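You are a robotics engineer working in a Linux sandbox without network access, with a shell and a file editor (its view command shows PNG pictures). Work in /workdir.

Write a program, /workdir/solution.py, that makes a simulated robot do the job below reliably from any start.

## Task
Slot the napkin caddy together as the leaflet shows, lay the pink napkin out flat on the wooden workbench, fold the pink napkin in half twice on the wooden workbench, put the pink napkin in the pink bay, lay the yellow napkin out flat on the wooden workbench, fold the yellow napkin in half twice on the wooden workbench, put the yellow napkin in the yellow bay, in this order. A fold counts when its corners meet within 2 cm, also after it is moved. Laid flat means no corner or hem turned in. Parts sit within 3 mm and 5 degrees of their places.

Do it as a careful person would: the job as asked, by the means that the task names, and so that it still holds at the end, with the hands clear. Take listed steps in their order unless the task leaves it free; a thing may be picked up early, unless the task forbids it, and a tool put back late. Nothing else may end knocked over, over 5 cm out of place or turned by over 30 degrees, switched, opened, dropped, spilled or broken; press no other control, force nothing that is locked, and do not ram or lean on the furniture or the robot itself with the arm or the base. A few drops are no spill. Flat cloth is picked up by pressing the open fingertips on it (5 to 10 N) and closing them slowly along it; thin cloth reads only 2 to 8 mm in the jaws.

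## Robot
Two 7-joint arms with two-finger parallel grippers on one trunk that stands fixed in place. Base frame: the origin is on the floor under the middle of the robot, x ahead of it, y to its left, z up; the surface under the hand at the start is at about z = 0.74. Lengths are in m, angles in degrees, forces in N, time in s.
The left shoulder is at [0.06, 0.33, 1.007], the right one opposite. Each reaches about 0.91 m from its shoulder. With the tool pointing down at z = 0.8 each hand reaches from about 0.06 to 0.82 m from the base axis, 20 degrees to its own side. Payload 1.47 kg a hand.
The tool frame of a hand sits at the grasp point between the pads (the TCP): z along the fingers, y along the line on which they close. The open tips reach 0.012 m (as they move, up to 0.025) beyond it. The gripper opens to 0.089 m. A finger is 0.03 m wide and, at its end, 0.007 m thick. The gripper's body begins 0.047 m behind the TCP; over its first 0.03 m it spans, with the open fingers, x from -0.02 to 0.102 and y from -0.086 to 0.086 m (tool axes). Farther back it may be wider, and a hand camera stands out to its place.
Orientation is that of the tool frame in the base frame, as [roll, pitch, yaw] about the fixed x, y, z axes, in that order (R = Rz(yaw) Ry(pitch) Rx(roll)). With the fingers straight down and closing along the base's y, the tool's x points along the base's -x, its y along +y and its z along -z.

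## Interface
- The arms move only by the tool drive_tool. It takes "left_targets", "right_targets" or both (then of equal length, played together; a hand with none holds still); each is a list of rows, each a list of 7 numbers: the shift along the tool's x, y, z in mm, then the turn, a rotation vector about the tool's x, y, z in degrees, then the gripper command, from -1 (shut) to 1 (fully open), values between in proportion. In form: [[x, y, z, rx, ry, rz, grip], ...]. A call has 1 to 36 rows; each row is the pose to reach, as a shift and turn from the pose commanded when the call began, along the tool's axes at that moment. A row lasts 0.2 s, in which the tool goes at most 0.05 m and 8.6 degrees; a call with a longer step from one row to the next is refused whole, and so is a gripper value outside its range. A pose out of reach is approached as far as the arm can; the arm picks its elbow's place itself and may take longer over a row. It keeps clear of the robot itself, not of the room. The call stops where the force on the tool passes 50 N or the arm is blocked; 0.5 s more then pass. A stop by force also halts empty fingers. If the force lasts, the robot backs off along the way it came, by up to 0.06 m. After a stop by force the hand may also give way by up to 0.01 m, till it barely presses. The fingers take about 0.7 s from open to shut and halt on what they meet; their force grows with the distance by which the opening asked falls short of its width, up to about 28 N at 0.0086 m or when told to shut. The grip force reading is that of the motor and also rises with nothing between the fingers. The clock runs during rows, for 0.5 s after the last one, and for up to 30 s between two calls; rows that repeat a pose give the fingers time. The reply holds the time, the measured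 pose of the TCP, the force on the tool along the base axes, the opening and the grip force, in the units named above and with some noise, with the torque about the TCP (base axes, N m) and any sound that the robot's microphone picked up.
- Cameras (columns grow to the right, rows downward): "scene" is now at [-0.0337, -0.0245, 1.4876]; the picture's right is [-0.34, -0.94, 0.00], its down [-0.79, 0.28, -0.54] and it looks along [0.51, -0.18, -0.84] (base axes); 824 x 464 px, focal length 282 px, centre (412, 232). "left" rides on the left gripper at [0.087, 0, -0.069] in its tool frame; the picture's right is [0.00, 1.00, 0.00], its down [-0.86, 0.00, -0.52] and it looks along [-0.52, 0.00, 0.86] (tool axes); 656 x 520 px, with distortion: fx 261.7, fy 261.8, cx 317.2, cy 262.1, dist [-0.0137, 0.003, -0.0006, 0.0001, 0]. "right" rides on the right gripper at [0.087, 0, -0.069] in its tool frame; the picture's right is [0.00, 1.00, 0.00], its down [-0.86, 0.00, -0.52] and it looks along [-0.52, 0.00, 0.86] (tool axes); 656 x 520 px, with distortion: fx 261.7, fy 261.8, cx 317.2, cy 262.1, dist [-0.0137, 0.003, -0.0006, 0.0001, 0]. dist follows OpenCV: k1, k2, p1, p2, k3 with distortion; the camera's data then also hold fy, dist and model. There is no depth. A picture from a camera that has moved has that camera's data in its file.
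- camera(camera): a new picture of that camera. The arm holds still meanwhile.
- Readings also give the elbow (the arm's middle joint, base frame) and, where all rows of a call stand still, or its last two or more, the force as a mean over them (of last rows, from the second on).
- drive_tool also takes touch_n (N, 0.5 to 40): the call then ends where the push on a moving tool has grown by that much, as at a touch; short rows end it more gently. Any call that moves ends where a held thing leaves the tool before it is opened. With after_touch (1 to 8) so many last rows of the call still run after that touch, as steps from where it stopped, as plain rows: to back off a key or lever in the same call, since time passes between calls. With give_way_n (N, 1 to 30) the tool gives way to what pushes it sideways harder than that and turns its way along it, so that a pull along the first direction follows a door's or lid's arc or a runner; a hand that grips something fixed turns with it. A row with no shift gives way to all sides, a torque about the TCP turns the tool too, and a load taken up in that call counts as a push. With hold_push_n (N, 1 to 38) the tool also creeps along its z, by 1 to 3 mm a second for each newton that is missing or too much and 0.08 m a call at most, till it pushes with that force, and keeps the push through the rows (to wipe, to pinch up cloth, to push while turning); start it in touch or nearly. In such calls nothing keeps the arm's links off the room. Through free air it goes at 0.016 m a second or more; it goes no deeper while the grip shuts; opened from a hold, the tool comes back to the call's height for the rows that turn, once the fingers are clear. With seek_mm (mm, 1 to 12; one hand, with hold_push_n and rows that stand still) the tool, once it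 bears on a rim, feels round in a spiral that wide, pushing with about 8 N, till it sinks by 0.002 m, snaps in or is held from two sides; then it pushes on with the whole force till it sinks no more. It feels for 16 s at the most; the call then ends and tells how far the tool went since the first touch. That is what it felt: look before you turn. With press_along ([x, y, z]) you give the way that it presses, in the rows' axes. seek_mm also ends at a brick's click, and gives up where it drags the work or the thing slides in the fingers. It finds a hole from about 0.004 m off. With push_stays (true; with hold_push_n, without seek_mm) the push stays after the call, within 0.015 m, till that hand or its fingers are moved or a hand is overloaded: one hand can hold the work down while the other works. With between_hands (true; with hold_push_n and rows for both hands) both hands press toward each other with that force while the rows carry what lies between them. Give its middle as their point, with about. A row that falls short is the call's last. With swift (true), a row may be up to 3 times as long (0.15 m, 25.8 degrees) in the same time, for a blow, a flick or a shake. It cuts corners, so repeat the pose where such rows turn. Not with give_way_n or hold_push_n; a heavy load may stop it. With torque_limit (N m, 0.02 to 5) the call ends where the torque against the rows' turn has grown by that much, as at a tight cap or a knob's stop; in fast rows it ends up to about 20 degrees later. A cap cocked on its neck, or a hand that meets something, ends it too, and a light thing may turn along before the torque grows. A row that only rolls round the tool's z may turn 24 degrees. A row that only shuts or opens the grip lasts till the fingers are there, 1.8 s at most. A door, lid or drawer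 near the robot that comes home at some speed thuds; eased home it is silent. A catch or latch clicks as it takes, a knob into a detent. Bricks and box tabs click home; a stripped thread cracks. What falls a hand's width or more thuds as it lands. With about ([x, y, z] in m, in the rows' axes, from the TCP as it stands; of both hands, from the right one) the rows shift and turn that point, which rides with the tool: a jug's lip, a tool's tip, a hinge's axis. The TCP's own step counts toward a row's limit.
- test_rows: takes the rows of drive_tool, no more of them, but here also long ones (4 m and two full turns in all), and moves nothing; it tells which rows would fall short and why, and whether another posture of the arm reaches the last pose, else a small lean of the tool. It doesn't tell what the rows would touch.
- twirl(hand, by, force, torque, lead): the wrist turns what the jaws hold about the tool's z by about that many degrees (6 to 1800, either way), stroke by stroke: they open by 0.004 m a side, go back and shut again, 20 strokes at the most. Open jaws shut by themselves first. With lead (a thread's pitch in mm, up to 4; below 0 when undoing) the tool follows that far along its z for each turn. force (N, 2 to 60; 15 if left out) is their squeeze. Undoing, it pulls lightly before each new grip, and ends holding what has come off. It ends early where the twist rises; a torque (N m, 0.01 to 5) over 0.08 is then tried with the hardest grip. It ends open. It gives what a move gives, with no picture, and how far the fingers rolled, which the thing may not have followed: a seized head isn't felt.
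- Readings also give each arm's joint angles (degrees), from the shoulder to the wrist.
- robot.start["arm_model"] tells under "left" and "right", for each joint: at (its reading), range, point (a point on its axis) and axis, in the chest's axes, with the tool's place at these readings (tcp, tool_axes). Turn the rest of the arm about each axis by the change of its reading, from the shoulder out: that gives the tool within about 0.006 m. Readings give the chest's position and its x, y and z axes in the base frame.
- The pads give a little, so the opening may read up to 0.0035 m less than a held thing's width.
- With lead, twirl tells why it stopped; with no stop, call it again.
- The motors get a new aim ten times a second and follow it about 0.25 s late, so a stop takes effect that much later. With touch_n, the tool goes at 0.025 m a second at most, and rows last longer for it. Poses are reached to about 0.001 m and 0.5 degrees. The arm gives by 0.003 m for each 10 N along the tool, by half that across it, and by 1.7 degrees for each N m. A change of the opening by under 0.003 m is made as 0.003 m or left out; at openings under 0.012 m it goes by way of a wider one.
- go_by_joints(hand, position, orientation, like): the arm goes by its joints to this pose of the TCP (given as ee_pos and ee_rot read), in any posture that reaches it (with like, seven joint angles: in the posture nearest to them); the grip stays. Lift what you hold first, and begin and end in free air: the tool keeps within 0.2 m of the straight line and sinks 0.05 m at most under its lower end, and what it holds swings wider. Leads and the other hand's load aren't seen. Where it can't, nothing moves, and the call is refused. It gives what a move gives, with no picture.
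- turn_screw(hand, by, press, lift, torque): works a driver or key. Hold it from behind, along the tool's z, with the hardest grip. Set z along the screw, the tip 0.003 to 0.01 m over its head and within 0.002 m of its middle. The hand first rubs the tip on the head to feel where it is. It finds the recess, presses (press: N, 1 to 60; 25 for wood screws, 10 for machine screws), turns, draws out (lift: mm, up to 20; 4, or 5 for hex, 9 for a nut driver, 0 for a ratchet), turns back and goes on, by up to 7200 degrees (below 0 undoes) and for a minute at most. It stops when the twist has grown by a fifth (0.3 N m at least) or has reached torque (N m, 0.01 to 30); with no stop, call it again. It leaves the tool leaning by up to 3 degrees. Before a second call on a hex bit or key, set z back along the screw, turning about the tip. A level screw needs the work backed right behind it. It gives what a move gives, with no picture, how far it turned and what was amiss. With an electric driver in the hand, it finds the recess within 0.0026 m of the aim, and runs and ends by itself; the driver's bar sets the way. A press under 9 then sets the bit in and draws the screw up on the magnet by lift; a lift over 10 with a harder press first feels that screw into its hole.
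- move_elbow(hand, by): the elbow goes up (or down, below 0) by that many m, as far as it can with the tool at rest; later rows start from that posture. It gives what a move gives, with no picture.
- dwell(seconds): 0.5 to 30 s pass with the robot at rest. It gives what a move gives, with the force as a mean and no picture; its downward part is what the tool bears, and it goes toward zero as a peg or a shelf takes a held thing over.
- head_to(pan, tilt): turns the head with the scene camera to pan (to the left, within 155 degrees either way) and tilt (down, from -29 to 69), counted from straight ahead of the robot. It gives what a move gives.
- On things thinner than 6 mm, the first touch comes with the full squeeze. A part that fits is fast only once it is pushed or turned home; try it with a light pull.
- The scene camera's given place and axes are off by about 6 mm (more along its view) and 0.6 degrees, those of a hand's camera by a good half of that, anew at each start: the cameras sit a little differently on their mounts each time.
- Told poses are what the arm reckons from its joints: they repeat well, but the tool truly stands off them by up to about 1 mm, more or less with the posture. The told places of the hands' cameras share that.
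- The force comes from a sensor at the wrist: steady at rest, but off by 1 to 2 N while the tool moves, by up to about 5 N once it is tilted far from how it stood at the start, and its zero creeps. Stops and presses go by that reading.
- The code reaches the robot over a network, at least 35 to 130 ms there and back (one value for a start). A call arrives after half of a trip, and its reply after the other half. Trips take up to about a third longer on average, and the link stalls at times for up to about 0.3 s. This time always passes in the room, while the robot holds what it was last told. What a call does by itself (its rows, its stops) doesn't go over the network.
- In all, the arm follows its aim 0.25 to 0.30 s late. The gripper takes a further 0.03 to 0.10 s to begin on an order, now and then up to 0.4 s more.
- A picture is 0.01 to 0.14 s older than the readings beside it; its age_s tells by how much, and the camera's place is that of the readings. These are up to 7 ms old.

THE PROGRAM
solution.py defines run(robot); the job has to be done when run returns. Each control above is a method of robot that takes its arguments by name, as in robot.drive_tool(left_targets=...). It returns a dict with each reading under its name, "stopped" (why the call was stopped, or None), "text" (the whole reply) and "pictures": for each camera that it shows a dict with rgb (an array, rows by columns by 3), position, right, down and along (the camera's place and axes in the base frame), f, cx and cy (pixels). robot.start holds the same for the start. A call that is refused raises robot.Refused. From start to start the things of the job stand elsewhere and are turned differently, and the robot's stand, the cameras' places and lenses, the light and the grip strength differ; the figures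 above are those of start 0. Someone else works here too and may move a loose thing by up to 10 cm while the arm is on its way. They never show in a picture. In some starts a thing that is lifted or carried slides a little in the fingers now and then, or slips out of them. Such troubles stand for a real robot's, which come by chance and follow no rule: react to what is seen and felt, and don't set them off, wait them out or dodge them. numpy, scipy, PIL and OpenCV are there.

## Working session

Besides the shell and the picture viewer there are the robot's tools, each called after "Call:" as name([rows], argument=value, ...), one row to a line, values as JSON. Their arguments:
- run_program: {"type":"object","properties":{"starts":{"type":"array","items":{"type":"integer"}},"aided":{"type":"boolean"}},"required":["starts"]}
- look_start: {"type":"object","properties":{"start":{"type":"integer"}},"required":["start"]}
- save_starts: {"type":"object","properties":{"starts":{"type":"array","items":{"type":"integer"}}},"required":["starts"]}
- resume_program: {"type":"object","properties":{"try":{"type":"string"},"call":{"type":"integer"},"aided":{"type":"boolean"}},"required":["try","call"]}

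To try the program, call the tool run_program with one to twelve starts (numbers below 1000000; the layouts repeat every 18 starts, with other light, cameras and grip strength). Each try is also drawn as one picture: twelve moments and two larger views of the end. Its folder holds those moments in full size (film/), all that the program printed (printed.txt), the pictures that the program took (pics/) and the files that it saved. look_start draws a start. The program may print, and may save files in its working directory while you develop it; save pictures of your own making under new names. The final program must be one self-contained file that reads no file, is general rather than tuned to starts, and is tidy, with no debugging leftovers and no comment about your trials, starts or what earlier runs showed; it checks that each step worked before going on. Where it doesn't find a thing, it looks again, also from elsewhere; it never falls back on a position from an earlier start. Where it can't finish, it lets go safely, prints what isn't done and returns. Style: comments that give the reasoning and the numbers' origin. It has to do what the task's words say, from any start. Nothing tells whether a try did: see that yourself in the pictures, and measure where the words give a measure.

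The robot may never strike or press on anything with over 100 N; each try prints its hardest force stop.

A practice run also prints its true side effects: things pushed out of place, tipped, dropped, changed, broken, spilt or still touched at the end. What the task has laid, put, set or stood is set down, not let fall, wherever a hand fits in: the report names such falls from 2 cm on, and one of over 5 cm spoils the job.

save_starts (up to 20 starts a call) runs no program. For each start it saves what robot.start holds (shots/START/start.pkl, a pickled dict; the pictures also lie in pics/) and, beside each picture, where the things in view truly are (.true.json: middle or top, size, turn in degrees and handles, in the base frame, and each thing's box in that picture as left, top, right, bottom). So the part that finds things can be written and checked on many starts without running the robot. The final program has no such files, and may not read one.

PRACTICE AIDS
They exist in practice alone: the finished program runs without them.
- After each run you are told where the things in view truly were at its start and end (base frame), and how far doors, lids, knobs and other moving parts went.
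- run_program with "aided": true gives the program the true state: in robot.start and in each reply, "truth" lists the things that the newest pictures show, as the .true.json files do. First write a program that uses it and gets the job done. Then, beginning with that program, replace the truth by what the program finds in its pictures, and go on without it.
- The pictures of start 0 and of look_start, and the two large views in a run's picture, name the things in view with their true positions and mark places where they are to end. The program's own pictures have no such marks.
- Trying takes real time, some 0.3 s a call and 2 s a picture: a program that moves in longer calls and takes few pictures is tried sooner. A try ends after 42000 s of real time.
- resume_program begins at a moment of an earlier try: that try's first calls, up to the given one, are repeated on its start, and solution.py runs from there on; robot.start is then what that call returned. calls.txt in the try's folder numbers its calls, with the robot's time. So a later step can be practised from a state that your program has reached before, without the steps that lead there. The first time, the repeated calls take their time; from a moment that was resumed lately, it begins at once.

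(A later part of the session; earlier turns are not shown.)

```bash
cd /workdir/dev; cat p5_assembly.py
```

```text
BENCH_MIDDLE, BENCH_HALF = (0.55, -0.2), np.array([0.4, 0.8])      # all that the arms can work on
LOOKOUTS = [("right", (0.5, -0.3)), ("left", (0.5, 0.1)), ("right", (0.45, -0.65))]
CLEARANCE = 0.052           # a carried part's underside above the base: 20 mm over the sides, as it may slide down
OVER_PARTS = 0.89           # fingertips reach 0.025 lower, and the tallest part stands up to 0.848


def nearer_hand(xy):
    return min(HANDS, key=lambda h: np.linalg.norm(SHOULDER[h] - xy[:2]))


def places_to_try(worker, shape, last=None):
    """Where a thing may be: where it last was, else as the head sees it, else as the hands see it from high up."""
    if last is not None:
        yield last
    worker.park(*HANDS)
    yield search(worker.view("scene"), shape, BENCH_MIDDLE, BENCH_HALF, 0.005)[0]
    for hand, xy in LOOKOUTS:
        found, score = search(worker.look(hand, xy, 0.42, wound(hand, xy, 180)), shape, xy, np.array([0.35, 0.5]))
        if score > 0.5:
            yield found


def from_above(worker, frame, height, hand=None):
    """A picture of a thing with its length across the picture, where the lens sees farthest."""
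    hand = hand or nearer_hand(frame.xy)
    return worker.look(hand, frame.xy, height, wound(hand, frame.xy, frame.yaw + 90, 180))


def base_in(view, guess):
    """The base as this picture shows it, or None. It is searched for anew if it isn't at the guess."""
    for attempt in range(2):
        frame, points = fit(view, BASE, guess)
        # Of 316 edge points, a hand with a part in it still leaves over 120 in view, on both bays.
        # Half are on the cross edges, which alone tell whether the base is shifted along its length.
        x, y = points[:, :2].T
        if len(points) > 110 and min((x > 0).sum(), (x < 0).sum()) > 25 and (np.abs(y) < 0.0805).sum() > 45:
            return frame
        if attempt == 0:
            guess, _ = search(view, BASE, guess.xy, 0.32)
    return None


def find_caddy(worker, hand=None):
    for guess in places_to_try(worker, BASE, worker.caddy):
        view = from_above(worker, guess, 0.3, hand)
        found = base_in(view, guess)
        if found is not None:
            worker.caddy = found
            return view
    raise Failed("the caddy's base was not found")


def calibrate_cameras(worker):
    """Each hand looks at the base from several sides and heights, also off its middle, or a turn of the
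    camera could not be told from a turn of the base. If it is moved meanwhile, the pictures disagree."""
    plan = {"left": ((-0.12, 0.1, 90, 0.32), (0.12, 0.12, 90, 0.32), (0, 0, 90, 0.18), (0, 0.05, 15, 0.3), (0, 0.15, 185, 0.28)),
            "right": ((0.12, 0, -90, 0.3), (-0.12, 0, -90, 0.3), (0, 0, -90, 0.18), (0, -0.12, -180, 0.28), (0, 0, -270, 0.28))}
    for _ in range(3):
        find_caddy(worker)
        views = [worker.look(hand, worker.caddy.xy + [x, y], height, yaw) for hand in HANDS for x, y, yaw, height in plan[hand]]
        base, mounts, strain = calibrate(views, worker.caddy)
        log('CAL', base.origin, base.yaw, mounts, strain)
        if strain < 1.5:
            worker.mounts.update(mounts)
            worker.caddy = Frame.level(base.xy, BASE_Z, base.yaw)
            return
    raise Failed("the hand cameras could not be calibrated")


def side_in(view, guess, *doubt):
    """A side turned so that its grooves are toward its frame's +y, and the edge points that bear it out."""
    return max((fit(view, SIDE, guess.nudged([0, 0, 0, 0, 0, turn]), *doubt) for turn in (0, 180)), key=lambda found: len(found[1]))


def find_side(worker, twins):
    """A side that stands beside the base, or None. The places next to its twin's are tried as well."""
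    for guess in places_to_try(worker, SIDE, worker.last_seen.get(SIDE)):
        view = from_above(worker, guess, 0.28)
        guesses = [search(view, SIDE, guess.xy, 0.3, 0.003)[0], *twins]
        frame, points = max((side_in(view, guess) for guess in guesses), key=lambda found: len(found[1]))
        log('side', frame.origin, frame.yaw, len(points))
        if len(points) > 0.65 * len(SIDE.edges) and abs(worker.caddy.into(frame.origin)[1]) > SIDE_Y + 0.01:
            worker.last_seen[SIDE] = frame
            return frame
    return None


def board_in(view, shape, guess, reach):
    """A board that stands in its tray near the guess, or None. Both faces of its top must show
    farther out than the cleats that hold it, which would else pass for a board."""
    frame, _ = fit(view, shape, guess, reaches=(reach, 0.005, 0.003))
    top = edge_hits(view, shape, frame, 0.003)[0]
    top = top[(top[:, 2] > 0) & (np.abs(top[:, 0]) > 0.04)]
    log(shape.name, frame.origin, frame.yaw, (top[:, 1] > 0).sum(), (top[:, 1] < 0).sum())
    return frame if min((top[:, 1] > 0).sum(), (top[:, 1] < 0).sum()) > 6 else None


def find_board(worker, shape):
    """The divider, or the nearer of the end boards that are left in the tray, or None."""
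    for guess in places_to_try(worker, DIVIDER, worker.last_seen.get(DIVIDER)):
        xy = guess.xy - [BOARD_PITCH, 0]
        hand = nearer_hand(xy)
        inward = 90 if hand == "left" else -90          # the camera leads, which saves reach
        view = worker.look(hand, xy, 0.34, inward)
        tray, score = search(view, BOARD_TRAY, xy, 0.25)
        log('tray', tray.origin, tray.yaw, score)
        if score < 0.65:
            continue
        slots = [tray.nudged([1000 * BOARD_PITCH * k, 0, 0, 0, 0, 90]) for k in (-1, 0, 1)]
        worker.last_seen[DIVIDER] = slots[2]
        for slot in slots[2:] if shape is DIVIDER else slots[:2]:
            view = worker.look(hand, slot.xy, 0.27, inward + wrap(slot.yaw - 90, 180))
            frame = board_in(view, shape, slot, 0.018)
            if frame is not None:
                return frame
    return None


def find_stray(worker, shape, near, unlikely):
    """A part that stands or lies anywhere near a frame, or None. Three viewpoints give its height and slope."""
    hand = nearer_hand(near.xy)
    yaw = wound(hand, near.xy, near.yaw + 90, 180)
    views = [worker.look(hand, near.xy + k * (0.1 * direction(yaw) + 0.05 * direction(yaw + 90)), 0.32, yaw, 13 + 17 * k) for k in (1, 0, -1)]
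    frame, score = stray_in(views, shape, near, unlikely)
    log('NOTE stray', shape.name, 'v%d' % DBG['n'], round(score, 2), frame.out([0, 0, shape.height / 2]), Rotation.from_matrix(frame.axes).as_euler('ZYX', degrees=True).round(1), [(x['centre'], x['yaw'], x['tilt']) for x in TRS('caddy ' + shape.name)])
    if score < 0.35:                # the tray's rim, which looks most like a board, gets up to 0.3
        return None
    return side_in(views[1], frame, (8, 3, 1, 0, 0.3, 1))[0] if shape is SIDE and not lies(frame) else frame


def lies(frame):
    return frame.axes[2, 2] < 0.7


def grip_pose(hand, shape, frame, flip, pitch, gap=0.0):
    """Over a part's middle, with the fingertips 20 mm down its faces."""
    return pose(frame.xy, frame.origin[2] + shape.height + 0.005, wound(hand, frame.xy, frame.yaw + flip), pitch, 0, gap)


def sighting_place(caddy, shape, target, camera_side):
    """Where a held part stands out against the base: a side over the bays, a board with the end
    that is under the camera over the pink one."""
    if shape is SIDE:
        spot = caddy.out(caddy.into(target.origin) * [1, 0.6, 1])
    else:
        spot = caddy.out([-0.07, 0, 0]) - 0.06 * np.append(unit(camera_side[:2]), 0)
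    return Frame(spot + [0, 0, CLEARANCE], target.axes)


def choose_grip(caddy, shape, source, places):
    """The place (a function of the base's frame), hand, way round and lean with which
    the arm reaches all it has to, as upright as may be. None if there is no such grip."""
    options = []
    for place, hand, flip, pitch in itertools.product(places, HANDS, (0, 180), (0, 10, 20, 30, 40, 50)):
        target = place(caddy)
        sighted = sighting_place(caddy, shape, target, -direction(target.yaw + flip))
        poses = [grip_pose(hand, shape, frame, flip, pitch) for frame in (source, sighted, target)]
        if all(reachable(hand, pose(q, z, *q[3:]), 0.04) for q in poses for z in (q[2], TRAVEL_Z)):
            winding = max(abs(q[3] - wrist_middle(hand, q)) for q in poses)
            spare = min(reach_left(hand, q) for q in poses)
            cost = pitch + np.abs(np.diff([q[3] for q in poses])).sum() / 4 + winding / 20 - 200 * min(spare, 0.05)
            options.append((cost, len(options), (place, hand, flip, pitch)))
    return min(options)[2] if options else None


class Carried:
    """A rigid part in a hand, whose jaws are shut on a span of it."""

    def __init__(self, worker, hand, shape, frame, span):
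        self.worker, self.hand, self.shape, self.span = worker, hand, shape, span
        self.seen_at(frame)

    def seen_at(self, frame):
        self.part, self.tool = frame, self.worker.tool(self.hand)

    def frame(self):
        return self.part.carried(self.tool, self.worker.tool(self.hand))

    def held(self):
        return abs(self.worker.opening(self.hand) - self.span + 0.0005) < 0.0035

    def pose_for(self, frame):
        """The hand's pose that brings the part to a frame."""
        return pose_of(self.hand, self.tool.carried(self.part, frame))

    def bring(self, goal, height):
        height = max(height, goal[2], self.worker.aim[self.hand][2])
        self.worker.go(self.hand, pose(z=height), pose(goal, height, *goal[3:]), goal, goal, goal, step=0.03)
        return self.held()


def grab(worker, hand, shape, frame, grip, span):
    """Feels its way in to a pose and shuts the jaws. Returns the Carried, or None once the hand is back."""
    before = worker.aim[hand].copy()
    worker.go(hand, grip, step=0.01, touch_n=8)
    if np.linalg.norm(worker.aim[hand][:3] - grip[:3]) < 0.011:         # a finger that lands on the part stops sooner
        worker.still({hand: [0, 0]})
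        part = Carried(worker, hand, shape, frame, span)
        if part.held():
            return part
    worker.still({hand: [grip[6]]})
    worker.go(hand, before)
    return None


def take_part(worker, hand, shape, frame, flip, pitch, in_tray):
    """Grips a part that stands level, after one more look if it is in its tray. Returns the Carried, or None."""
    worker.park(other(hand))
    gap = 0.03 if in_tray else shape.thickness + 0.007          # a stray part may stand close to another
    grip = grip_pose(hand, shape, frame, flip, pitch, gap)
    worker.travel({hand: pose(grip, OVER_PARTS, *grip[3:])})
    if in_tray and shape is SIDE:
        frame, points = fit(worker.view(hand), SIDE, frame)
        frame = frame if len(points) > 90 else None
    elif in_tray:
        frame = board_in(worker.view(hand), shape, frame, 0.008)
    if frame is None:
        return None
    grip = grip_pose(hand, shape, frame, flip, pitch, gap)
    worker.go(hand, pose(grip, OVER_PARTS, *grip[3:]))
    part = grab(worker, hand, shape, frame, grip, shape.thickness)
    if part:
        worker.shift(hand, [0, 0, 0.02], step=0.01)
    return part


def sight(part, place):
    """Measures the held part and the base in one picture, so that the camera's own error drops out."""
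    worker, hand, shape = part.worker, part.hand, part.shape
    model = SIDE if shape is SIDE else board_shape(shape.name, shape.height, "teal" if shape is DIVIDER else "wood on pink")
    for _ in range(4):
        target = place(worker.caddy)
        camera_side = tool_axes(part.pose_for(target))[:, 0]
        goal = part.pose_for(sighting_place(worker.caddy, shape, target, camera_side))
        if not part.held() or not part.bring(goal, 0 if shape is SIDE else TRAVEL_Z):       # nothing tall is in a side's way
            return False
        view = worker.view(hand)
        base = base_in(view, worker.caddy)
        if base is None:
            worker.go(hand, pose(z=1.02), pose(), pose())
            worker.caddy = base_in(worker.view(hand), worker.caddy) or worker.caddy
            continue
        moved = np.linalg.norm(base.xy - worker.caddy.xy)
        log('base', (worker.caddy.into(base.origin) * 1000).round(2), base.yaw - worker.caddy.yaw)
        worker.caddy = base
        if moved < 0.015:
            # The pads fix a part across its thickness; along them it may have slid.
            doubt = (10, 1, 3, 0, 3, 0.5) if shape is SIDE else (10, 1, 0, 0, 0, 0.5)
            found, points = fit(view, model, part.frame(), doubt, (0.012 if shape is SIDE else 0.006, 0.003, 0.0012))
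            log('held', (part.frame().into(found.origin) * 1000).round(2), Rotation.from_matrix(part.frame().axes.T @ found.axes).as_rotvec(degrees=True).round(2), len(points), (np.abs(points[:, 0]) > 0.087).sum())
            if len(points) > 30:
                part.seen_at(found)
            return True
    return False


def caught_ends(shape, off):
    """Which ends of a part land on the rim if it is off by (along, across, across at an end through a
    turn). Grooves leave 0.5 mm each way; the dowels' round tips guide a hole in from a little farther."""
    ends = np.array([-1, 1])
    along, across = off[..., :1], np.abs(off[..., 1:2] + ends * off[..., 2:])
    return np.hypot(along, across) > 0.0008 if shape is SIDE else (ends * along > 0.0005) | (across > 0.0005)


def feel_in(part, seat):
    """Dips the part 2 mm into its joints, no more: on a rim it would tip in the pads. Force and torque tell
    which end is caught, that rules out guesses at the true seat, and the best one left is tried next."""
    worker, hand = part.worker, part.hand
    rim = DOWEL_HEIGHT if part.shape is SIDE else SIDE.height
    along, across, _ = turn_z(seat[3]).T
    to_pose = np.zeros((3, 7))
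    to_pose[0, :3], to_pose[1, :3], to_pose[2, 3] = along, across, np.degrees(1 / BAY_X)
    guesses = np.random.default_rng(0).normal(0, [0.0009, 0.0008, 0.0005], (1500, 3))
    odds, aim = np.ones(len(guesses)), np.zeros(3)
    for _ in range(8):
        above = seat + aim @ to_pose + pose((0, 0), rim + 0.011, 0, 0, 0, 0)
        worker.go(hand, pose(z=max(above[2], worker.aim[hand][2])), pose(above, KEEP, *above[3:]), above, above, above, step=0.03)
        force, torque = worker.force(hand), worker.torque(hand)
        for height in (0.008, 0.005, 0.002, 0, -0.0022):      # from high up, since it may have slid down in the pads
            worker.go(hand, pose(z=seat[2] + rim + height), pose(), pose(), pose())
            push = (worker.force(hand) - force)[2]
            if push > 1.3:              # three times the noise of a reading at rest
                break
        else:
            return True
        lever = -(worker.torque(hand) - torque) @ across / push
        off = worker.at(hand) - seat
        off = np.array([off[:3] @ along, off[:3] @ across, np.radians(off[3]) * BAY_X])
        log('caught', (aim * 1000).round(2), (off * 1000).round(2), height, push, lever)
        odds *= np.where((caught_ends(part.shape, off - guesses) == [lever < 0.035, lever > -0.035]).all(1), 1, 0.05)
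        aim = guesses[(~caught_ends(part.shape, guesses[:, None] - guesses).any(2) @ odds).argmax()]
    return False


def press_home(part, seat):
    """Down to the base and a firm push. True if the part got there, give or take a slide in the pads:
    with one end left on a rim, its middle would stop at least 12 mm high."""
    worker, hand = part.worker, part.hand
    worker.go(hand, pose(z=seat[2] - 0.004), step=0.004, touch_n=8)
    log('down', (worker.at(hand) - seat) * [1000, 1000, 1000, 1, 1, 1, 1])
    if worker.at(hand)[2] - seat[2] > 0.0105:
        return False
    worker.still({hand: [0] * 4}, hold_push_n=12, press_along=(tool_axes(seat).T @ [0, 0, -1]).tolist())
    return part.held()


def standing_pose(worker, hand, frame, tool):
    """The pose in which a hand that holds a part like that stands it on the bench, or None. The place
    in front of the boards' tray is in both hands' reach, and has room for a side if that stands aslant."""
    for yaw in sorted((120, -60), key=lambda yaw: abs(wrap(yaw - frame.yaw))):
        q = pose_of(hand, tool.carried(frame, Frame.level((0.38, worker.caddy.xy[1] + 0.275), BENCH, yaw)))
        if all(reachable(hand, pose(q, z, *q[3:]), 0.02) for z in (q[2], TRAVEL_Z)):
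            return q
    return None


def stand(part):
    """Stands a part down and lets go. The press turns it level if it hangs askew in the pads."""
    worker, hand = part.worker, part.hand
    goal = standing_pose(worker, hand, part.frame(), worker.tool(hand))
    goal = worker.at(hand) if goal is None else goal
    if part.held() and part.bring(pose(goal, TRAVEL_Z, *goal[3:]), TRAVEL_Z):
        worker.go(hand, pose(z=BENCH + part.shape.height - 0.005), step=0.005, touch_n=6)
    log('NOTE stood', part.held(), hand, part.frame().origin)
    worker.astray = part.frame()
    worker.still({hand: [0.03]})
    worker.go(hand, pose(z=max(TRAVEL_Z, worker.aim[hand][2])))


def by_faces(shape, frame, way, along=0.0):
    """The tool on a part's top, so far from its middle toward the camera's side, which is its way * x."""
    return Frame(frame.out([way * along, 0, shape.height + 0.005]), frame.axes * [way, -way, -1])


def by_edges(shape, frame, way, along):
    """The tool on a lying part's edges with the tips just below its underside, and the span that it takes.
    On the divider one finger goes into the handle slot, which begins 64 mm up."""
    span = min(shape.height, 0.064)
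    spot = [way * along, tip_reach(span) - shape.thickness / 2 - 0.001, span / 2]
    return Frame(frame.out(spot), frame.axes @ [[way, 0, 0], [0, 0, -1], [0, way, 0]]), span


def backed(hand, tool, mm, gap):
    return pose_of(hand, tool.nudged([0, 0, -mm, 0, 0, 0]), gap)


def set_level(worker, shape, frame, dice):
    """Moves a part that stands on a slope, or that no one grip can take to its seat, to the bench.
    Which grip is tried is left to chance, in case one is blocked."""
    options = []
    for hand, way, pitch in itertools.product(HANDS, (1, -1), (0, 15, 30)):
        tool = by_faces(shape, frame, way).nudged([0, 0, 0, 0, pitch, 0])
        q = pose_of(hand, tool)
        if reachable(hand, q) and standing_pose(worker, hand, frame, tool) is not None:
            options.append((abs(q[4]) + 15 * dice.random(), hand, tool))
    if not options:
        raise Failed("no hand reaches the " + shape.name + " where it fell")
    _, hand, tool = min(options)
    worker.park(other(hand))
    worker.travel({hand: backed(hand, tool, 60, 0.03)})
    part = grab(worker, hand, shape, frame, pose_of(hand, tool, 0.03), shape.thickness)
    if part:
        stand(part)


def set_upright(worker, shape, frame, dice):
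    """One hand picks a lying part up by its edges and holds it out at 45 degrees; the other takes it by its
    faces and stands it. The grips are 45 mm apart with the cameras outward, which keeps the grippers clear."""
    along = 0.01 if shape is DIVIDER else 0.0225        # the slot is straight for 26 mm each way
    # The lower finger needs the hand as upright as may be. The pads turn a part by themselves up to its diagonal.
    most = 0.6 * np.degrees(shape.thickness / shape.height)
    middle = frame.nudged([0, 0, 500 * shape.height, np.clip(np.degrees(frame.axes[2, 2]), -most, most), 0, 0])
    frame = middle.nudged([0, 0, -500 * shape.height, 0, 0, 0])
    options = []
    for giver, way in itertools.product(HANDS, (1, -1)):
        tool, span = by_edges(shape, frame, way, along)
        if reachable(giver, pose_of(giver, tool)):
            options.append((0.1 * dice.random() - reach_left(giver, pose_of(giver, tool)), giver, way, tool))
    if not options:
        raise Failed("no hand reaches the " + shape.name + " where it lies")
    _, giver, way, tool = min(options)
    meeting = Frame([0.45, 0, 0.95], turn_z(180 * (giver == "right"))).nudged([0, 0, 0, 45, 0, 0])
    second = by_faces(shape, meeting, -way, 0.045 - along)
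    taker, gap = other(giver), span + 0.016
    log('NOTE upright', giver, way)
    worker.park(taker)
    worker.travel({giver: backed(giver, tool, 50, gap)})
    part = grab(worker, giver, shape, frame, pose_of(giver, tool, gap), span)
    if part is None:
        return
    worker.shift(giver, 0.02 * frame.axes[:, 1], step=0.01)
    passed = None
    if part.held() and part.bring(part.pose_for(meeting), TRAVEL_Z):
        worker.travel({taker: backed(taker, second, 130, 0.03)})
        worker.go(taker, backed(taker, second, 45, 0.03))
        passed = grab(worker, taker, shape, meeting, pose_of(taker, second, 0.03), shape.thickness)
        log('NOTE passed', bool(worker.picture('scene')) and bool(passed), part.held(), 'v%d' % DBG['n'])
    if not passed and part.held():          # it is laid back
        worker.park(taker)
        part.bring(backed(giver, tool, 30, 0), TRAVEL_Z)
        worker.go(giver, pose_of(giver, tool), step=0.005, touch_n=5)
    worker.astray = part.frame()
    worker.still({giver: [gap]})
    worker.go(giver, backed(giver, worker.tool(giver), 80, gap))
    worker.park(giver)
    if passed:
        stand(passed)


def check_top(worker, hand, shape, place):
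    """Presses on a part's top with the shut fingertips: that seats it and measures its height. True if it is home."""
    touching = BASE_Z + shape.height + TIP_REACH
    worker.go(hand, pose(z=touching + 0.02))
    upright = pose(place.xy, touching + 0.012, worker.aim[hand][3], 0, 0, 0.03)
    if not reachable(hand, upright):
        worker.park(hand)
        hand = other(hand)
        upright[3] = wound(hand, place.xy, place.yaw, 180)
    worker.travel({hand: upright})
    worker.still({hand: [0]})
    for force in (10, 25):
        worker.go(hand, pose(z=touching - 0.008), step=0.004, touch_n=force)
        proud = worker.at(hand)[2] - touching
        log('top', proud * 1000)
        if proud < 0.002:
            break
    worker.go(hand, pose(z=OVER_PARTS + 0.01))
    return abs(proud) < 0.003


def fit_part(worker, shape, source, in_tray, place, hand, flip, pitch):
    """Takes a part and seats it at a place. Returns whether it is home."""
    log('GRIP', shape.name, hand, flip, pitch)
    part = take_part(worker, hand, shape, source, flip, pitch, in_tray)
    if part is None:
        return False
    for _ in range(2):
        if not sight(part, place):
            break
        seat = part.pose_for(place(worker.caddy))
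        if feel_in(part, seat) and press_home(part, seat):
            worker.still({hand: [0.03]})
            worker.astray = place(worker.caddy)
            return check_top(worker, hand, shape, worker.astray)
    stand(part)
    return False


def fit_all(worker, shape, spots, spacing):
    """Seats the parts of one kind, which stand so far apart in their tray, at spots (x, y, yaws) of the base.
    One that went astray is fitted first, since it may be in the way of its twin."""
    def at(x, y, yaw):
        return lambda base: base.nudged([1000 * x, 1000 * y, 0, 0, 0, yaw])

    dice = np.random.default_rng(0)
    seated, twins, seen = [], [], []
    for _ in range(12):
        unlikely = [(place(worker.caddy), 1) for place in seated] + [(twin, 0.35) for twin in twins if not seated]
        blocked = len(spots) > 1 and len(seen) > 2 and lies(seen[-1]) and lies(seen[-2])       # maybe by the twin
        source = not blocked and worker.astray and find_stray(worker, shape, worker.astray, unlikely)
        in_tray = not source and (find_side(worker, twins) if shape is SIDE else find_board(worker, shape))
        if in_tray:
            source, twins = in_tray, [in_tray.nudged([0, 1000 * spacing * k, 0, 0, 0, 0]) for k in (1, -1) if len(spots) > 1]
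        for near in seen[-2:] + [worker.caddy]:
            source = source or find_stray(worker, shape, near, unlikely)
        if not source:
            raise Failed("the " + shape.name + " was not found")
        seen.append(source)
        worker.astray = None if in_tray else source
        places = {at(x, y, yaw): (x, y, yaws) for x, y, yaws in spots for yaw in yaws}
        grip = choose_grip(worker.caddy, shape, source, places)
        if lies(source):
            set_upright(worker, shape, source, dice)
        elif grip is None or abs(source.axes[2, 0]) > 0.06:         # 3.5 degrees: more than a slope is misread by
            set_level(worker, shape, source, dice)
        elif fit_part(worker, shape, source, bool(in_tray), *grip):
            spots.remove(places[grip[0]])
            seated.append(grip[0])
            worker.astray = None
            if not spots:
                return
            continue
        find_caddy(worker)
    raise Failed("the " + shape.name + " could not be fitted")


def assemble(worker):
    """The leaflet's order: both sides with their grooves inward, both end boards, then the divider."""
    calibrate_cameras(worker)
    fit_all(worker, SIDE, [(0, -SIDE_Y, [0]), (0, SIDE_Y, [180])], 0.05)
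    fit_all(worker, END_BOARD, [(END_X, 0, [90, -90]), (-END_X, 0, [90, -90])], BOARD_PITCH)
    fit_all(worker, DIVIDER, [(0, 0, [90, -90])], BOARD_PITCH)
```

```bash
cd /workdir/dev; cat p6_outline.py p9_run.py
```

```text
NAPKIN = 0.2555             # side of a napkin, measured on one lying flat
DOT_PITCH = 0.00884         # its dots form a square lattice that runs along the diagonals


def fit_line(points):
    """Middle, direction (first to last point) and scatter of a run of points."""
    middle = points.mean(0)
    _, spread, axes = np.linalg.svd(points - middle, full_matrices=False)
    along = axes[0] * np.sign(axes[0] @ (points[-1] - points[0]) or 1.0)
    return middle, along, spread[1] / np.sqrt(len(points))


def crossing(point_a, along_a, point_b, along_b):
    return point_a + along_a * np.linalg.lstsq(np.column_stack([along_a, -along_b]), point_b - point_a, rcond=None)[0][0]


def paleness(rgb):
    """Peaks on the white dots of either napkin, whatever the shade."""
    red, green = hues(rgb, 0.6)
    return -np.abs(red - green)


class Outline:
    """A napkin's silhouette on a top view: points 1 mm apart, anticlockwise from above."""

    def __init__(self, top, mask):
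        self.top, self.mask = top, mask
        contour = max(cv2.findContours(mask.astype(np.uint8), cv2.RETR_EXTERNAL, cv2.CHAIN_APPROX_NONE)[0], key=len)
        points = top.place(ndimage.gaussian_filter1d(contour[:, 0, ::-1].astype(float), 1.2, axis=0, mode="wrap"))
        following = np.roll(points, -1, 0)
        area = np.sum(points[:, 0] * following[:, 1] - points[:, 1] * following[:, 0]) / 2
        points = points if area > 0 else points[::-1]
        loop = np.vstack([points, points[:1]])
        run = np.concatenate([[0], np.cumsum(np.linalg.norm(np.diff(loop, axis=0), axis=1))])
        self.points = np.column_stack([np.interp(np.arange(0, run[-1], 0.001), run, c) for c in loop.T])
        self.area = mask.sum() * top.cell ** 2
        self.middle = top.grid[mask].mean(0)
        self.dots = paleness(top.rgb)
        self.whole = not (ndimage.binary_dilation(mask, iterations=3) & ~top.seen).any()

    def run(self, start, stop):
        return self.points[np.arange(start, stop, 1 if stop > start else -1) % len(self.points)]

    def hem(self, index, reach=14):
        """The point of the outline at an index, and the outward normal there."""
        middle, along, _ = fit_line(self.run(index - reach, index + reach + 1))
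        return middle, np.array([along[1], -along[0]])

    def leaves(self, start, out):
        """Where a straight way from inside leaves the cloth."""
        way = start + np.arange(0, 0.25, 0.001)[:, None] * out
        return way[(self.top.sample(self.mask, way) > 0.5).argmin()]

    def touches(self, outline, within=0.015):
        return outline is not None and cKDTree(self.points).query(outline.points)[0].min() < within

    def rectangle(self):
        """The rectangle that the outline follows, with each side on the median of its stretch of
        outline. Returns its corners, anticlockwise, and how far each is from the cloth."""
        corners = cv2.boxPoints(cv2.minAreaRect(self.points.astype(np.float32) * 1000)).astype(float) / 1000
        corners = corners[np.argsort([heading(c - self.middle) for c in corners])]
        sides = []
        for a, b in zip(corners, np.roll(corners, -1, 0)):
            along, length = unit(b - a), np.linalg.norm(b - a)
            offset = self.points - a
            run, depth = offset @ along, offset @ [-along[1], along[0]]
            near = (np.abs(run / length - 0.5) < 0.38) & (depth < 0.03)
            if near.sum() < 20:
                sides.append((a, along))
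                continue
            line = cv2.fitLine(self.points[near].astype(np.float32) * 1000, cv2.DIST_L1, 0, 0.01, 0.001).ravel()
            sides.append((line[2:] / 1000, line[:2]))
        corners = np.array([crossing(*sides[k - 1], *sides[k]) for k in range(4)])
        return corners, cKDTree(self.points).query(corners)[0]

    def lattice(self, place, radius=0.011):
        """Direction (mod 90 degrees) and clearness of the dot lattice round a place."""
        offset = self.top.grid - place
        near = self.mask & (np.abs(offset).max(2) < 2.5 * radius)
        near &= ndimage.binary_erosion(self.mask, iterations=2)
        if near.sum() < 100:
            return 0.0, 0.0
        offset = offset[near]
        weight = np.exp(-(offset ** 2).sum(1) / (2 * radius ** 2))
        dots = self.dots[near] - np.average(self.dots[near], weights=weight)
        angles = np.arange(0, 180, 3.0)
        along = offset @ direction(angles)
        # A raised patch looks coarser and a sloping one finer, so three pitches are tried.
        waves = np.max([np.abs((weight * dots) @ np.exp(2j * np.pi * along / (DOT_PITCH * k))) for k in (0.88, 1.0, 1.12)], 0)
        both = np.sqrt(waves[:30] * waves[30:]) / np.sqrt(weight.sum() * (weight * dots ** 2).sum())
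        return angles[both.argmax()], both.max()

    def corners(self):
        """Every sharp bend of the outline, with how much it looks like a corner of the cloth itself."""
        back, ahead = np.roll(self.points, 25, 0) - self.points, np.roll(self.points, -25, 0) - self.points
        opening = np.degrees(np.arctan2(ahead[:, 0] * back[:, 1] - ahead[:, 1] * back[:, 0], (back * ahead).sum(1))) % 360
        smooth = ndimage.gaussian_filter1d(opening, 3, mode="wrap")
        found = []
        for index in np.flatnonzero((smooth == ndimage.minimum_filter1d(smooth, 41, mode="wrap")) & (smooth < 135)):
            first, second = fit_line(self.run(index - 10, index - 42)), fit_line(self.run(index + 10, index + 42))
            out = -unit(first[1] + second[1])
            near = self.run(index - 12, index + 13)
            index += int((near @ out).argmax()) - 12
            tip = self.points[index % len(self.points)]
            angle = np.degrees(np.arccos(np.clip(first[1] @ second[1], -1, 1)))
            rows, clear = self.lattice(tip - 0.024 * out)
            skew = [abs(wrap(heading(leg[1]) - rows - 45, 90)) for leg in (first, second)]
            found.append(dict(index=index % len(self.points), tip=tip, out=out, angle=angle, skew=skew, clear=clear,
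                              blunt=(crossing(*first[:2], *second[:2]) - tip) @ out, rough=max(first[2], second[2])))
        return found


def napkin_outline(view, colour, centre, half, z, allowed=None, cell=0.001, least=0.005):
    """The largest patch of a napkin's colour, with its white dots filled in; None if there is none."""
    top = TopView(view, centre, half, z, cell)
    mask = colour_masks(top.rgb, top.wood)[colour] & top.seen
    if allowed is not None:
        mask &= allowed(top)
    mask = mask.astype(np.uint8)
    mask = cv2.morphologyEx(mask, cv2.MORPH_CLOSE, cv2.getStructuringElement(cv2.MORPH_ELLIPSE, (7, 7)))
    mask = cv2.morphologyEx(mask, cv2.MORPH_OPEN, np.ones((3, 3), np.uint8))
    labels, count = ndimage.label(mask)
    if count == 0:
        return None
    sizes = np.bincount(labels.ravel())[1:]
    if sizes.max() < least / top.cell ** 2:
        return None
    return Outline(top, ndimage.binary_fill_holes(labels == sizes.argmax() + 1))


class Rectangle:
    """A flat or folded napkin: its middle, its size along its axes, and their yaw nearest to a guess."""

    def __init__(self, outline, yaw):
        corners, self.gaps = outline.rectangle()
        sides = np.roll(corners, -1, 0) - corners
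        turns = np.array([wrap(heading(side) - yaw, 90) for side in sides])
        self.yaw = yaw + np.average(turns, weights=np.linalg.norm(sides, axis=1))
        self.ahead, self.left = direction(self.yaw), direction(self.yaw + 90)
        self.middle = corners.mean(0)
        axes = np.column_stack([self.ahead, self.left])
        self.size = 2 * np.abs((corners - self.middle) @ axes).mean(0)
        self.points = (outline.points - self.middle) @ axes
        # Where the cloth reaches farthest along the diagonals: far left, far right, near left, near right.
        self.tips = self.points[(self.points @ [[1, 1, -1, -1], [1, -1, 1, -1]]).argmax(0)]
        beyond = (np.abs(self.points) - self.size / 2).max(1)
        self.bulge, self.dent = beyond.max(), -beyond.min()
        log('RECT', self.middle, round(self.yaw, 1), (self.size * 1000).round(1), (self.gaps * 1000).round(1), round(self.bulge * 1000, 1), round(self.dent * 1000, 1), 'spans', (1000 * np.array([self.end_spans(0), self.end_spans(1)])).round().ravel(), 'far', round(1000 * np.linalg.norm(self.tips[0] - self.tips[1]), 1))

    def span(self, axis, aside):
        """The cloth's extent along an axis, so far beside the middle."""
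        band = self.points[np.abs(self.points[:, 1 - axis] - aside) < 0.008, axis]
        return np.median(band[band > 0]) - np.median(band[band < 0]) if (band > 0).any() and (band < 0).any() else 0.0

    def end_spans(self, axis):
        """The extent along an axis close to either side, where the corners show in it."""
        return np.array([self.span(axis, side * (self.size[1 - axis] / 2 - 0.02)) for side in (1, -1)])

    def fits(self, size, under, over, rough):
        """True if no side is more than under or over a size, and the outline strays by no more than rough."""
        off = self.size - size
        return (off + under).min() > 0 and off.max() < over and max(self.gaps.max(), self.bulge, self.dent) < rough


def bench_edge(top, outward):
    """The edge of the bench's top that faces along a base axis, as a point and its outward normal, or None.
    Red less blue is over twice as high on the wood as on the floor, also where the wood is overexposed."""
    masks = colour_masks(top.rgb, top.wood)
    warmth = ndimage.gaussian_filter(top.rgb[..., 0].astype(float) - top.rgb[..., 2], 1)
    labels, count = ndimage.label(top.seen & (warmth > 0.58 * np.median(warmth[masks["wood"] & top.seen])))
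    if count == 0:
        return None
    bench = labels == np.bincount(labels.ravel())[1:].argmax() + 1
    depth = np.where(bench, top.grid @ outward, -np.inf)
    last = bench & (depth == depth.max(np.abs(outward).argmax(), keepdims=True))
    hidden = ndimage.binary_opening(masks["pink"] | masks["yellow"]) | ~top.seen
    points = top.grid[last & ~ndimage.binary_dilation(hidden, iterations=4, border_value=1)]
    inliers = points
    for tolerance in (0.01, 0.004, 0.002):
        if len(inliers) < 50:
            return None
        line = cv2.fitLine(inliers.astype(np.float32) * 1000, cv2.DIST_L1, 0, 0.01, 0.001).ravel().astype(float)
        point, normal = line[2:] / 1000, np.array([line[1], -line[0]])
        inliers = points[np.abs((points - point) @ normal) < tolerance]
    normal *= np.sign(normal @ outward)
    return (point + top.cell / 2 * normal, normal) if normal @ outward > 0.95 and len(inliers) > len(points) / 2 else None


def stow_napkin(worker, colour, later):
    """One napkin's three steps. After a step that went wrong it is laid out anew."""
    dice = np.random.default_rng(0)
    space = survey(worker)
    if later:
        clear_space(worker, colour, later, space)
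    for attempt in range(15):
        try:
            square = lay_flat(worker, colour, later, space, attempt > 0, dice)
            state(colour, 'FLAT')
            fussy = attempt < 5         # the test by shade is dropped in the end, in case a shadow keeps failing it
            strip = first_fold(worker, colour, space, square, fussy)
            state(colour, 'FOLD1')
            square = second_fold(worker, colour, space, strip, fussy)
            state(colour, 'FOLD2')
            put_in_bay(worker, colour, space, square, fussy)
            return
        except Spoilt as trouble:
            log('SPOILT', trouble)
            reason = str(trouble)
    raise Failed(reason)


def run(robot):
    worker = Worker(robot)
    jobs = [("slot the caddy together", assemble, ()),
            ("lay out, fold and put away the pink napkin", stow_napkin, ("pink", "yellow")),
            ("lay out, fold and put away the yellow napkin", stow_napkin, ("yellow", None))]
    for done, (_, job, arguments) in enumerate(jobs):
        try:
            job(worker, *arguments)
        except (Failed, robot.Refused) as trouble:      # each step puts down what it holds before it gives up
            log('FAILED', trouble)
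            print("Not done: %s (%s)." % ("; ".join(name for name, _, _ in jobs[done:]), trouble))
            break
    worker.park(*HANDS)
```

```bash
cd /workdir/dev; sed -n 1,260p p7_flatten.py
```

```text
CLOTH_Z = BENCH + 0.002
PRESSED_Z = BENCH + TIP_REACH + 0.001       # the TCP while the fingertips stand on the cloth
PINCH_GAP = 0.03            # narrower jaws slip off the hem instead of buckling it
LIP = 0.0127                # a pinch leaves the hem creased this far in
SOUND_LIP = 0.0035          # least height at a corner: an ironed lip stands up to 10 mm high
# What shut jaws read: empty under 0.3 mm, on one layer of cloth 1.4 to 1.8 by the grip's strength,
# on two layers 0.35 to 0.9 more, on four 3.1 to 3.6.
HOLDS = 0.0007
TWO_LAYERS, FOUR_LAYERS = (HOLDS, 0.0032), (0.0026, 0.0039)
SPREAD = 0.85               # share of its area from which a napkin shows all four hems
PATIENCE = 6000             # s on the robot's clock after which no napkin is laid out anew


class Spoilt(Failed):
    """A step went wrong in a way that laying the napkin out anew can mend."""


def tip_pose(xy, z, yaw, pitch=0.0, roll=0.0, gap=0.0, reach=TIP_REACH):
    """The pose that brings the point between the fingertips, not the TCP, to a place."""
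    q = pose(xy, z, yaw, pitch, roll, gap)
    q[:3] -= reach * tool_axes(q)[:, 2]
    return q


def lean_toward(way, yaw, degrees):
    """The roll that points the fingers a little along a level way that runs with the closing line."""
    return degrees * np.sign(direction(yaw - 90) @ way)


def off_caddy(worker, places, half=(0.19, 0.1)):
    return (np.abs((places - worker.caddy.xy) @ worker.caddy.axes[:2, :2]) > half).any(-1)


def workable(worker, hand, q):
    """In reach, with the fingers beside the caddy. The gripper's body, which spans 0.102 to the camera's
    side and begins 0.07 above the tips, clears the sides, but not the end boards' arches or the divider."""
    turn = turn_z(q[3])[:2, :2].T
    fingers = q[:2] + box(0, 0, 0.02, 0.03) @ turn
    body = q[:2] + np.mgrid[-0.115:0.04:0.015, -0.06:0.07:0.015].reshape(2, -1).T @ turn
    clear = off_caddy(worker, fingers).all() and all(off_caddy(worker, body, half).all() for half in ((0.18, 0.065), (0.015, 0.1)))
    camera = q[:2] - CAMERA_IN_TOOL[0] * direction(q[3])
    crossed = np.linalg.norm([q[:2], camera] - SHOULDER[other(hand)], axis=1).min() < 0.175      # the robot would keep it off
    return reachable(hand, q, -0.01) and not crossed and (q[2] > 0.87 or clear)


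class Space:
    """A stretch of bare bench: the x of the bench's near edge and of the stretch's far end,
    the y of its middle and of the bench's left edge, and the places that trays take up."""

    def __init__(self, near, end, y, left, trays):
        self.near, self.end, self.y, self.left, self.trays = near, end, y, left, trays
        self.other_napkin = np.inf          # the x at which it begins
        # A hem that is let go ends up to 0.035 beyond the jaws.
        self.release = min(near + NAPKIN - 0.015, end - 0.04)
        self.middle = np.array([self.release + 0.035 - NAPKIN / 2, y])

    def on_bench(self, place, margin):
        """True if a fingertip can stand there: so far from the edges, and with its corners clear of a tray's rim."""
        return place[0] > self.near + margin and place[1] < self.left - margin and self.trays.query(place)[0] > 0.019


def abreast(middle, z, width, yaws, turn=0.0):
    """Both hands side by side, the left one on the left; turned as a pair by an angle."""
    return {h: pose(middle + side * width / 2 * direction(90 + turn), z, yaws[h] + turn, 0, 0, 0) for h, side in zip(HANDS, (1, -1))}


CAMERAS_OUTWARD = {"left": 270.0, "right": -270.0}


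def survey(worker):
    """Finds the bench's edges and the deepest stretch in front of the trays that both hands can work on."""
    for shift in (0, 0.1, -0.1):
        find_caddy(worker)
        xy = np.array([0.4, worker.caddy.xy[1] + 0.36])
        top = TopView(worker.look("left", xy + [0, shift], 0.5, 180), xy + [0, shift], np.array([0.3, 0.48]), BENCH, 0.002)
        near, left = bench_edge(top, np.array([-1, 0])), bench_edge(top, np.array([0, 1]))
        log('EDGES', near, left)
        if near is None or left is None:
            continue
        near, left = near[0][0], left[0][1]
        xs, ys = top.grid[..., 0], top.grid[..., 1]
        floors = ndimage.binary_opening(colour_masks(top.rgb, top.wood)["grey"] & top.seen, iterations=3)
        floors &= (xs > near + 0.02) & (ys < left - 0.02)
        trays = ndimage.maximum_filter(floors, 15)          # with their rims and what those hide
        blocked = trays | ~off_caddy(worker, top.grid)
        options = []
        for y in np.arange(xy[1] - 0.04, left - NAPKIN / 2 - 0.02, 0.01):
            space = Space(near, xs[blocked & (np.abs(ys - y) < NAPKIN / 2 + 0.015)].min(initial=near + 0.35), y, left, cKDTree(top.grid[trays]))
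            stages = [abreast(np.array([x, y]), z, 0.22, CAMERAS_OUTWARD)
                      for x, z in ((near - 0.03, 0.93), (near + 0.035, PRESSED_Z), (near + NAPKIN, PRESSED_Z))]
            if space.end > near + NAPKIN - 0.005 and all(workable(worker, h, stage[h]) for stage in stages for h in HANDS):
                options.append((min(space.end, near + 0.3) - 0.05 * abs(y - xy[1]), len(options), space))
        if options:
            log('SPACE', vars(max(options)[2]))
            return max(options)[2]
    raise Failed("no room was found on the bench to spread a napkin")


def napkin_in(worker, view, colour, space, centre, half, cell=0.001, least=0.005):
    def allowed(top):           # the bays have the napkins' colours, and so has the leaflet, which stands 0.56 back
        return off_caddy(worker, top.grid) & (top.grid[..., 0] < space.near + 0.55)
    return napkin_outline(view, colour, centre, half, CLOTH_Z, allowed, cell, least)


def napkin_places(worker, colour, space):
    """Where a napkin may be: where it was left, else as the head sees it, else as the hands see it from high up."""
    if colour in worker.last_seen:
        yield worker.last_seen[colour]
    worker.park(*HANDS)
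    lookouts = (("left", (0.4, space.left - 0.2)), ("left", (0.65, space.left - 0.2)), ("right", (0.45, -0.25)))
    for view in itertools.chain([worker.view("scene")], (worker.look(h, xy, 0.5, wound(h, xy, 180)) for h, xy in lookouts)):
        outline = napkin_in(worker, view, colour, space, BENCH_MIDDLE, BENCH_HALF + [0.05, 0.1], 0.003)
        if outline is not None:
            yield outline.middle


def see_napkin(worker, colour, space, height=0.4):
    """A napkin's whole outline, from straight above."""
    for xy in napkin_places(worker, colour, space):
        for extra in (0, 0.04, 0.1):
            hand = "left" if xy[1] > -0.25 else "right"
            outline = napkin_in(worker, worker.look(hand, xy, height + extra, wound(hand, xy, 180)), colour, space, xy, 0.3)
            if outline is None:
                break
            xy = worker.last_seen[colour] = outline.middle
            if outline.whole:
                state(colour, 'seen area %.3f' % (outline.area / NAPKIN ** 2))
                return outline
    raise Failed("the " + colour + " napkin was not found on the bench")


def slide(worker, hand, start, to, by=0.0):
    """Presses on the cloth and takes it along, also turning: it slips on the bench long before it does under the tips."""
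    worker.park(other(hand))
    worker.travel({hand: pose(start, 0.81, *start[3:])})
    push = worker.push([hand], 5)
    worker.go(hand, pose(z=BENCH + 0.0035 + tip_reach(start[6])), step=0.02)
    worker.go(hand, *[pose()] * 6, pose(to, yaw=start[3] + by), hold_push_n=push, step=0.03, turn=6)
    worker.go(hand, pose(z=0.86))


def drag(worker, space, outline, way, by):
    """Slides a crumpled napkin by a shift, with the shut fingertips on its farthest part along a way."""
    inner = outline.top.grid[ndimage.binary_erosion(outline.mask, iterations=14)]
    for place in inner[np.argsort(-inner @ way)][::200]:
        goal = np.clip(place + by, [space.near + 0.03, -np.inf], [np.inf, space.left - 0.03])
        for hand in sorted(HANDS, key=lambda h: np.linalg.norm(SHOULDER[h] - place)):
            start = pose(place, PRESSED_Z, wound(hand, place, 180, 180), 0, 0, 0)
            if space.on_bench(place, 0.02) and workable(worker, hand, start) and workable(worker, hand, pose(goal, *start[2:])):
                log('DRAG', hand, place, by)
                slide(worker, hand, start, goal)
                return outline.middle + goal - place
    raise Failed("no hand reaches a napkin")


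def clear_space(worker, colour, later, space):
    """Slides the napkin whose turn is still to come behind the stretch where the other will be spread.
    If the two are crumpled up against each other, that other one is drawn away first."""
    for attempt in range(6):
        behind = see_napkin(worker, later, space)
        outline = napkin_in(worker, behind.top.view, colour, space, behind.middle, 0.3, least=0.001)
        lacking = space.release + 0.04 - behind.points[:, 0].min()
        if lacking < 0 and not behind.touches(outline):
            return
        if behind.touches(outline) and attempt % 3 < 2:
            outline = see_napkin(worker, colour, space)
            if outline.area < 0.6 * NAPKIN ** 2:
                way = unit(unit(outline.middle - behind.middle) + 3 * (space.middle - outline.middle))
                worker.last_seen[colour] = drag(worker, space, outline, way, 0.07 * way)
                continue
        worker.last_seen[later] = drag(worker, space, behind, np.array([-1, 0]), np.array([max(lacking, 0) + 0.035, 0]))


def see_alone(worker, colour, later, space):
    """A napkin's outline, with the other one out of its way."""
    for cleared in (False, True):
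        outline = see_napkin(worker, colour, space)
        behind = later and napkin_in(worker, outline.top.view, later, space, outline.middle, 0.3, least=0.001)
        space.other_napkin = behind.points[:, 0].min() if behind else np.inf
        if cleared or not (outline.touches(behind, 0.006) or space.other_napkin < space.release + 0.03):
            return outline
        clear_space(worker, colour, later, space)


def pinch(worker, spots, span=PINCH_GAP, floor=BENCH):
    """Each hand takes a loop of cloth at its {hand: (place on the edge, outward normal, yaw)}. The outer
    finger starts beside the cloth and sweeps in while the inner one stays, so that nothing is dragged.
    The hand leans so that the outer tip is the lower one; level, it may skim over the hem. The jaws
    close in small steps, since the push is not kept up while they move."""
    empty = sorted(spots, key=lambda h: h in worker.parked)
    for wide, lean, push in ((span, 2, 10), (span + 0.012, 0, 12)):
        starts = {}
        for h in empty:
            place, out, yaw = spots[h]
            starts[h] = tip_pose(place - (wide / 2 - 0.002) * out, floor + 0.035, yaw, 0, lean_toward(-out, yaw, lean), wide)
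        worker.travel(starts)
        push = worker.push(empty, push)
        worker.move({h: [pose(z=floor + 0.003 + tip_reach(wide))] for h in empty}, step=0.02)
        if any(worker.force(h)[2] > push for h in empty):       # cloth yields, so a finger stands on a rim
            log('NOTE rim')
            return False
        gaps = [wide, wide, *np.linspace(wide, 0.013, 6)[1:], 0, 0]
        worker.move({h: [pose(starts[h][:2] - (wide - g) / 2 * spots[h][1], gap=g) for g in gaps] for h in empty}, hold_push_n=push)
        worker.move({h: [pose(z=floor + 0.045, roll=0), pose()] for h in empty})
        log('PINCH', lean, [worker.opening(h) for h in spots])
        empty = [h for h in empty if worker.opening(h) < HOLDS]
        if not empty:
            return True
    return False


def holding(worker, hands, layers=(HOLDS, np.inf)):
    return all(layers[0] < worker.opening(h) < layers[1] for h in hands)


def let_go(worker, hands):
    worker.still({h: [0.045] for h in hands})
    worker.move({h: [pose(z=max(worker.aim[h][2], 0.88))] for h in hands})


def corner_score(corner, leg=None):
    """1 for a right angle whose legs run as hems do, at 45 degrees to the dots; less for other bends."""
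    sharp = np.clip((135 - corner["angle"]) / 35, 0, 1)
    hems = np.exp(-(np.array(corner["skew"]) / 16) ** 2)
    return sharp * (0.2 + 0.4 * (hems.mean() if leg is None else hems[leg]) + 0.4 * hems.prod() * (corner["angle"] > 65))


def lay_by_corner(worker, colour, space, outline, inset, chance):
    """Hangs the napkin by its likeliest corner, so that it falls open, and draws it out along the bench."""
    options = []
    for corner, hand, flip in itertools.product(outline.corners(), HANDS, (90, -90)):
        yaw = wound(hand, corner["tip"], heading(corner["out"]) + flip)
        turn = wrap(-90 - heading(corner["out"]))
        end = pose(space.middle + [0.01, -0.13], 0.785, yaw + turn, 0, 0, 0)
        begin = pose(end[:2] + [0, 0.4], 1.12, yaw + turn, 0, 0, 0)     # the diagonal is 0.36 long
        poses = pose(corner["tip"], PRESSED_Z, yaw, 0, 0, 0), begin, end
        if space.on_bench(corner["tip"], 0.008) and all(workable(worker, hand, q) for q in poses):
            score = corner_score(corner) + 4 * np.linalg.norm(corner["tip"] - outline.middle) - abs(turn) / 500
            options.append((score + 2 * chance(), len(options), hand, corner, yaw, begin, end))
    if not options:
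        way = space.middle - outline.middle
        worker.last_seen[colour] = drag(worker, space, outline, way, way + np.clip([chance(), chance()], -0.03, 0.03))
        return
    _, _, hand, corner, yaw, begin, end = max(options)
    log('ONE', inset, hand, corner['tip'], corner['angle'], corner['skew'], yaw, end[3] - yaw)
    worker.park(other(hand))
    if pinch(worker, {hand: (corner["tip"] - inset * corner["out"], corner["out"], yaw)}, 0.036):
        def on_way(share, z):
            return pose(begin[:2] + share * (end[:2] - begin[:2]), z)
        worker.go(hand, pose(outline.middle, 0.97), pose(z=1.12), begin, step=0.045)
        worker.go(hand, on_way(0.3, 1.06), on_way(0.55, 0.96), on_way(0.8, 0.85), end, step=0.04)
        worker.last_seen[colour] = space.middle
    let_go(worker, [hand])


def spot_beside(outline, index, way, inset):
    """The first place along the edge from a corner where the inner finger would stand on the cloth.
    At 12 mm the fingers just cover the corner, so that their crease runs right to it."""
```

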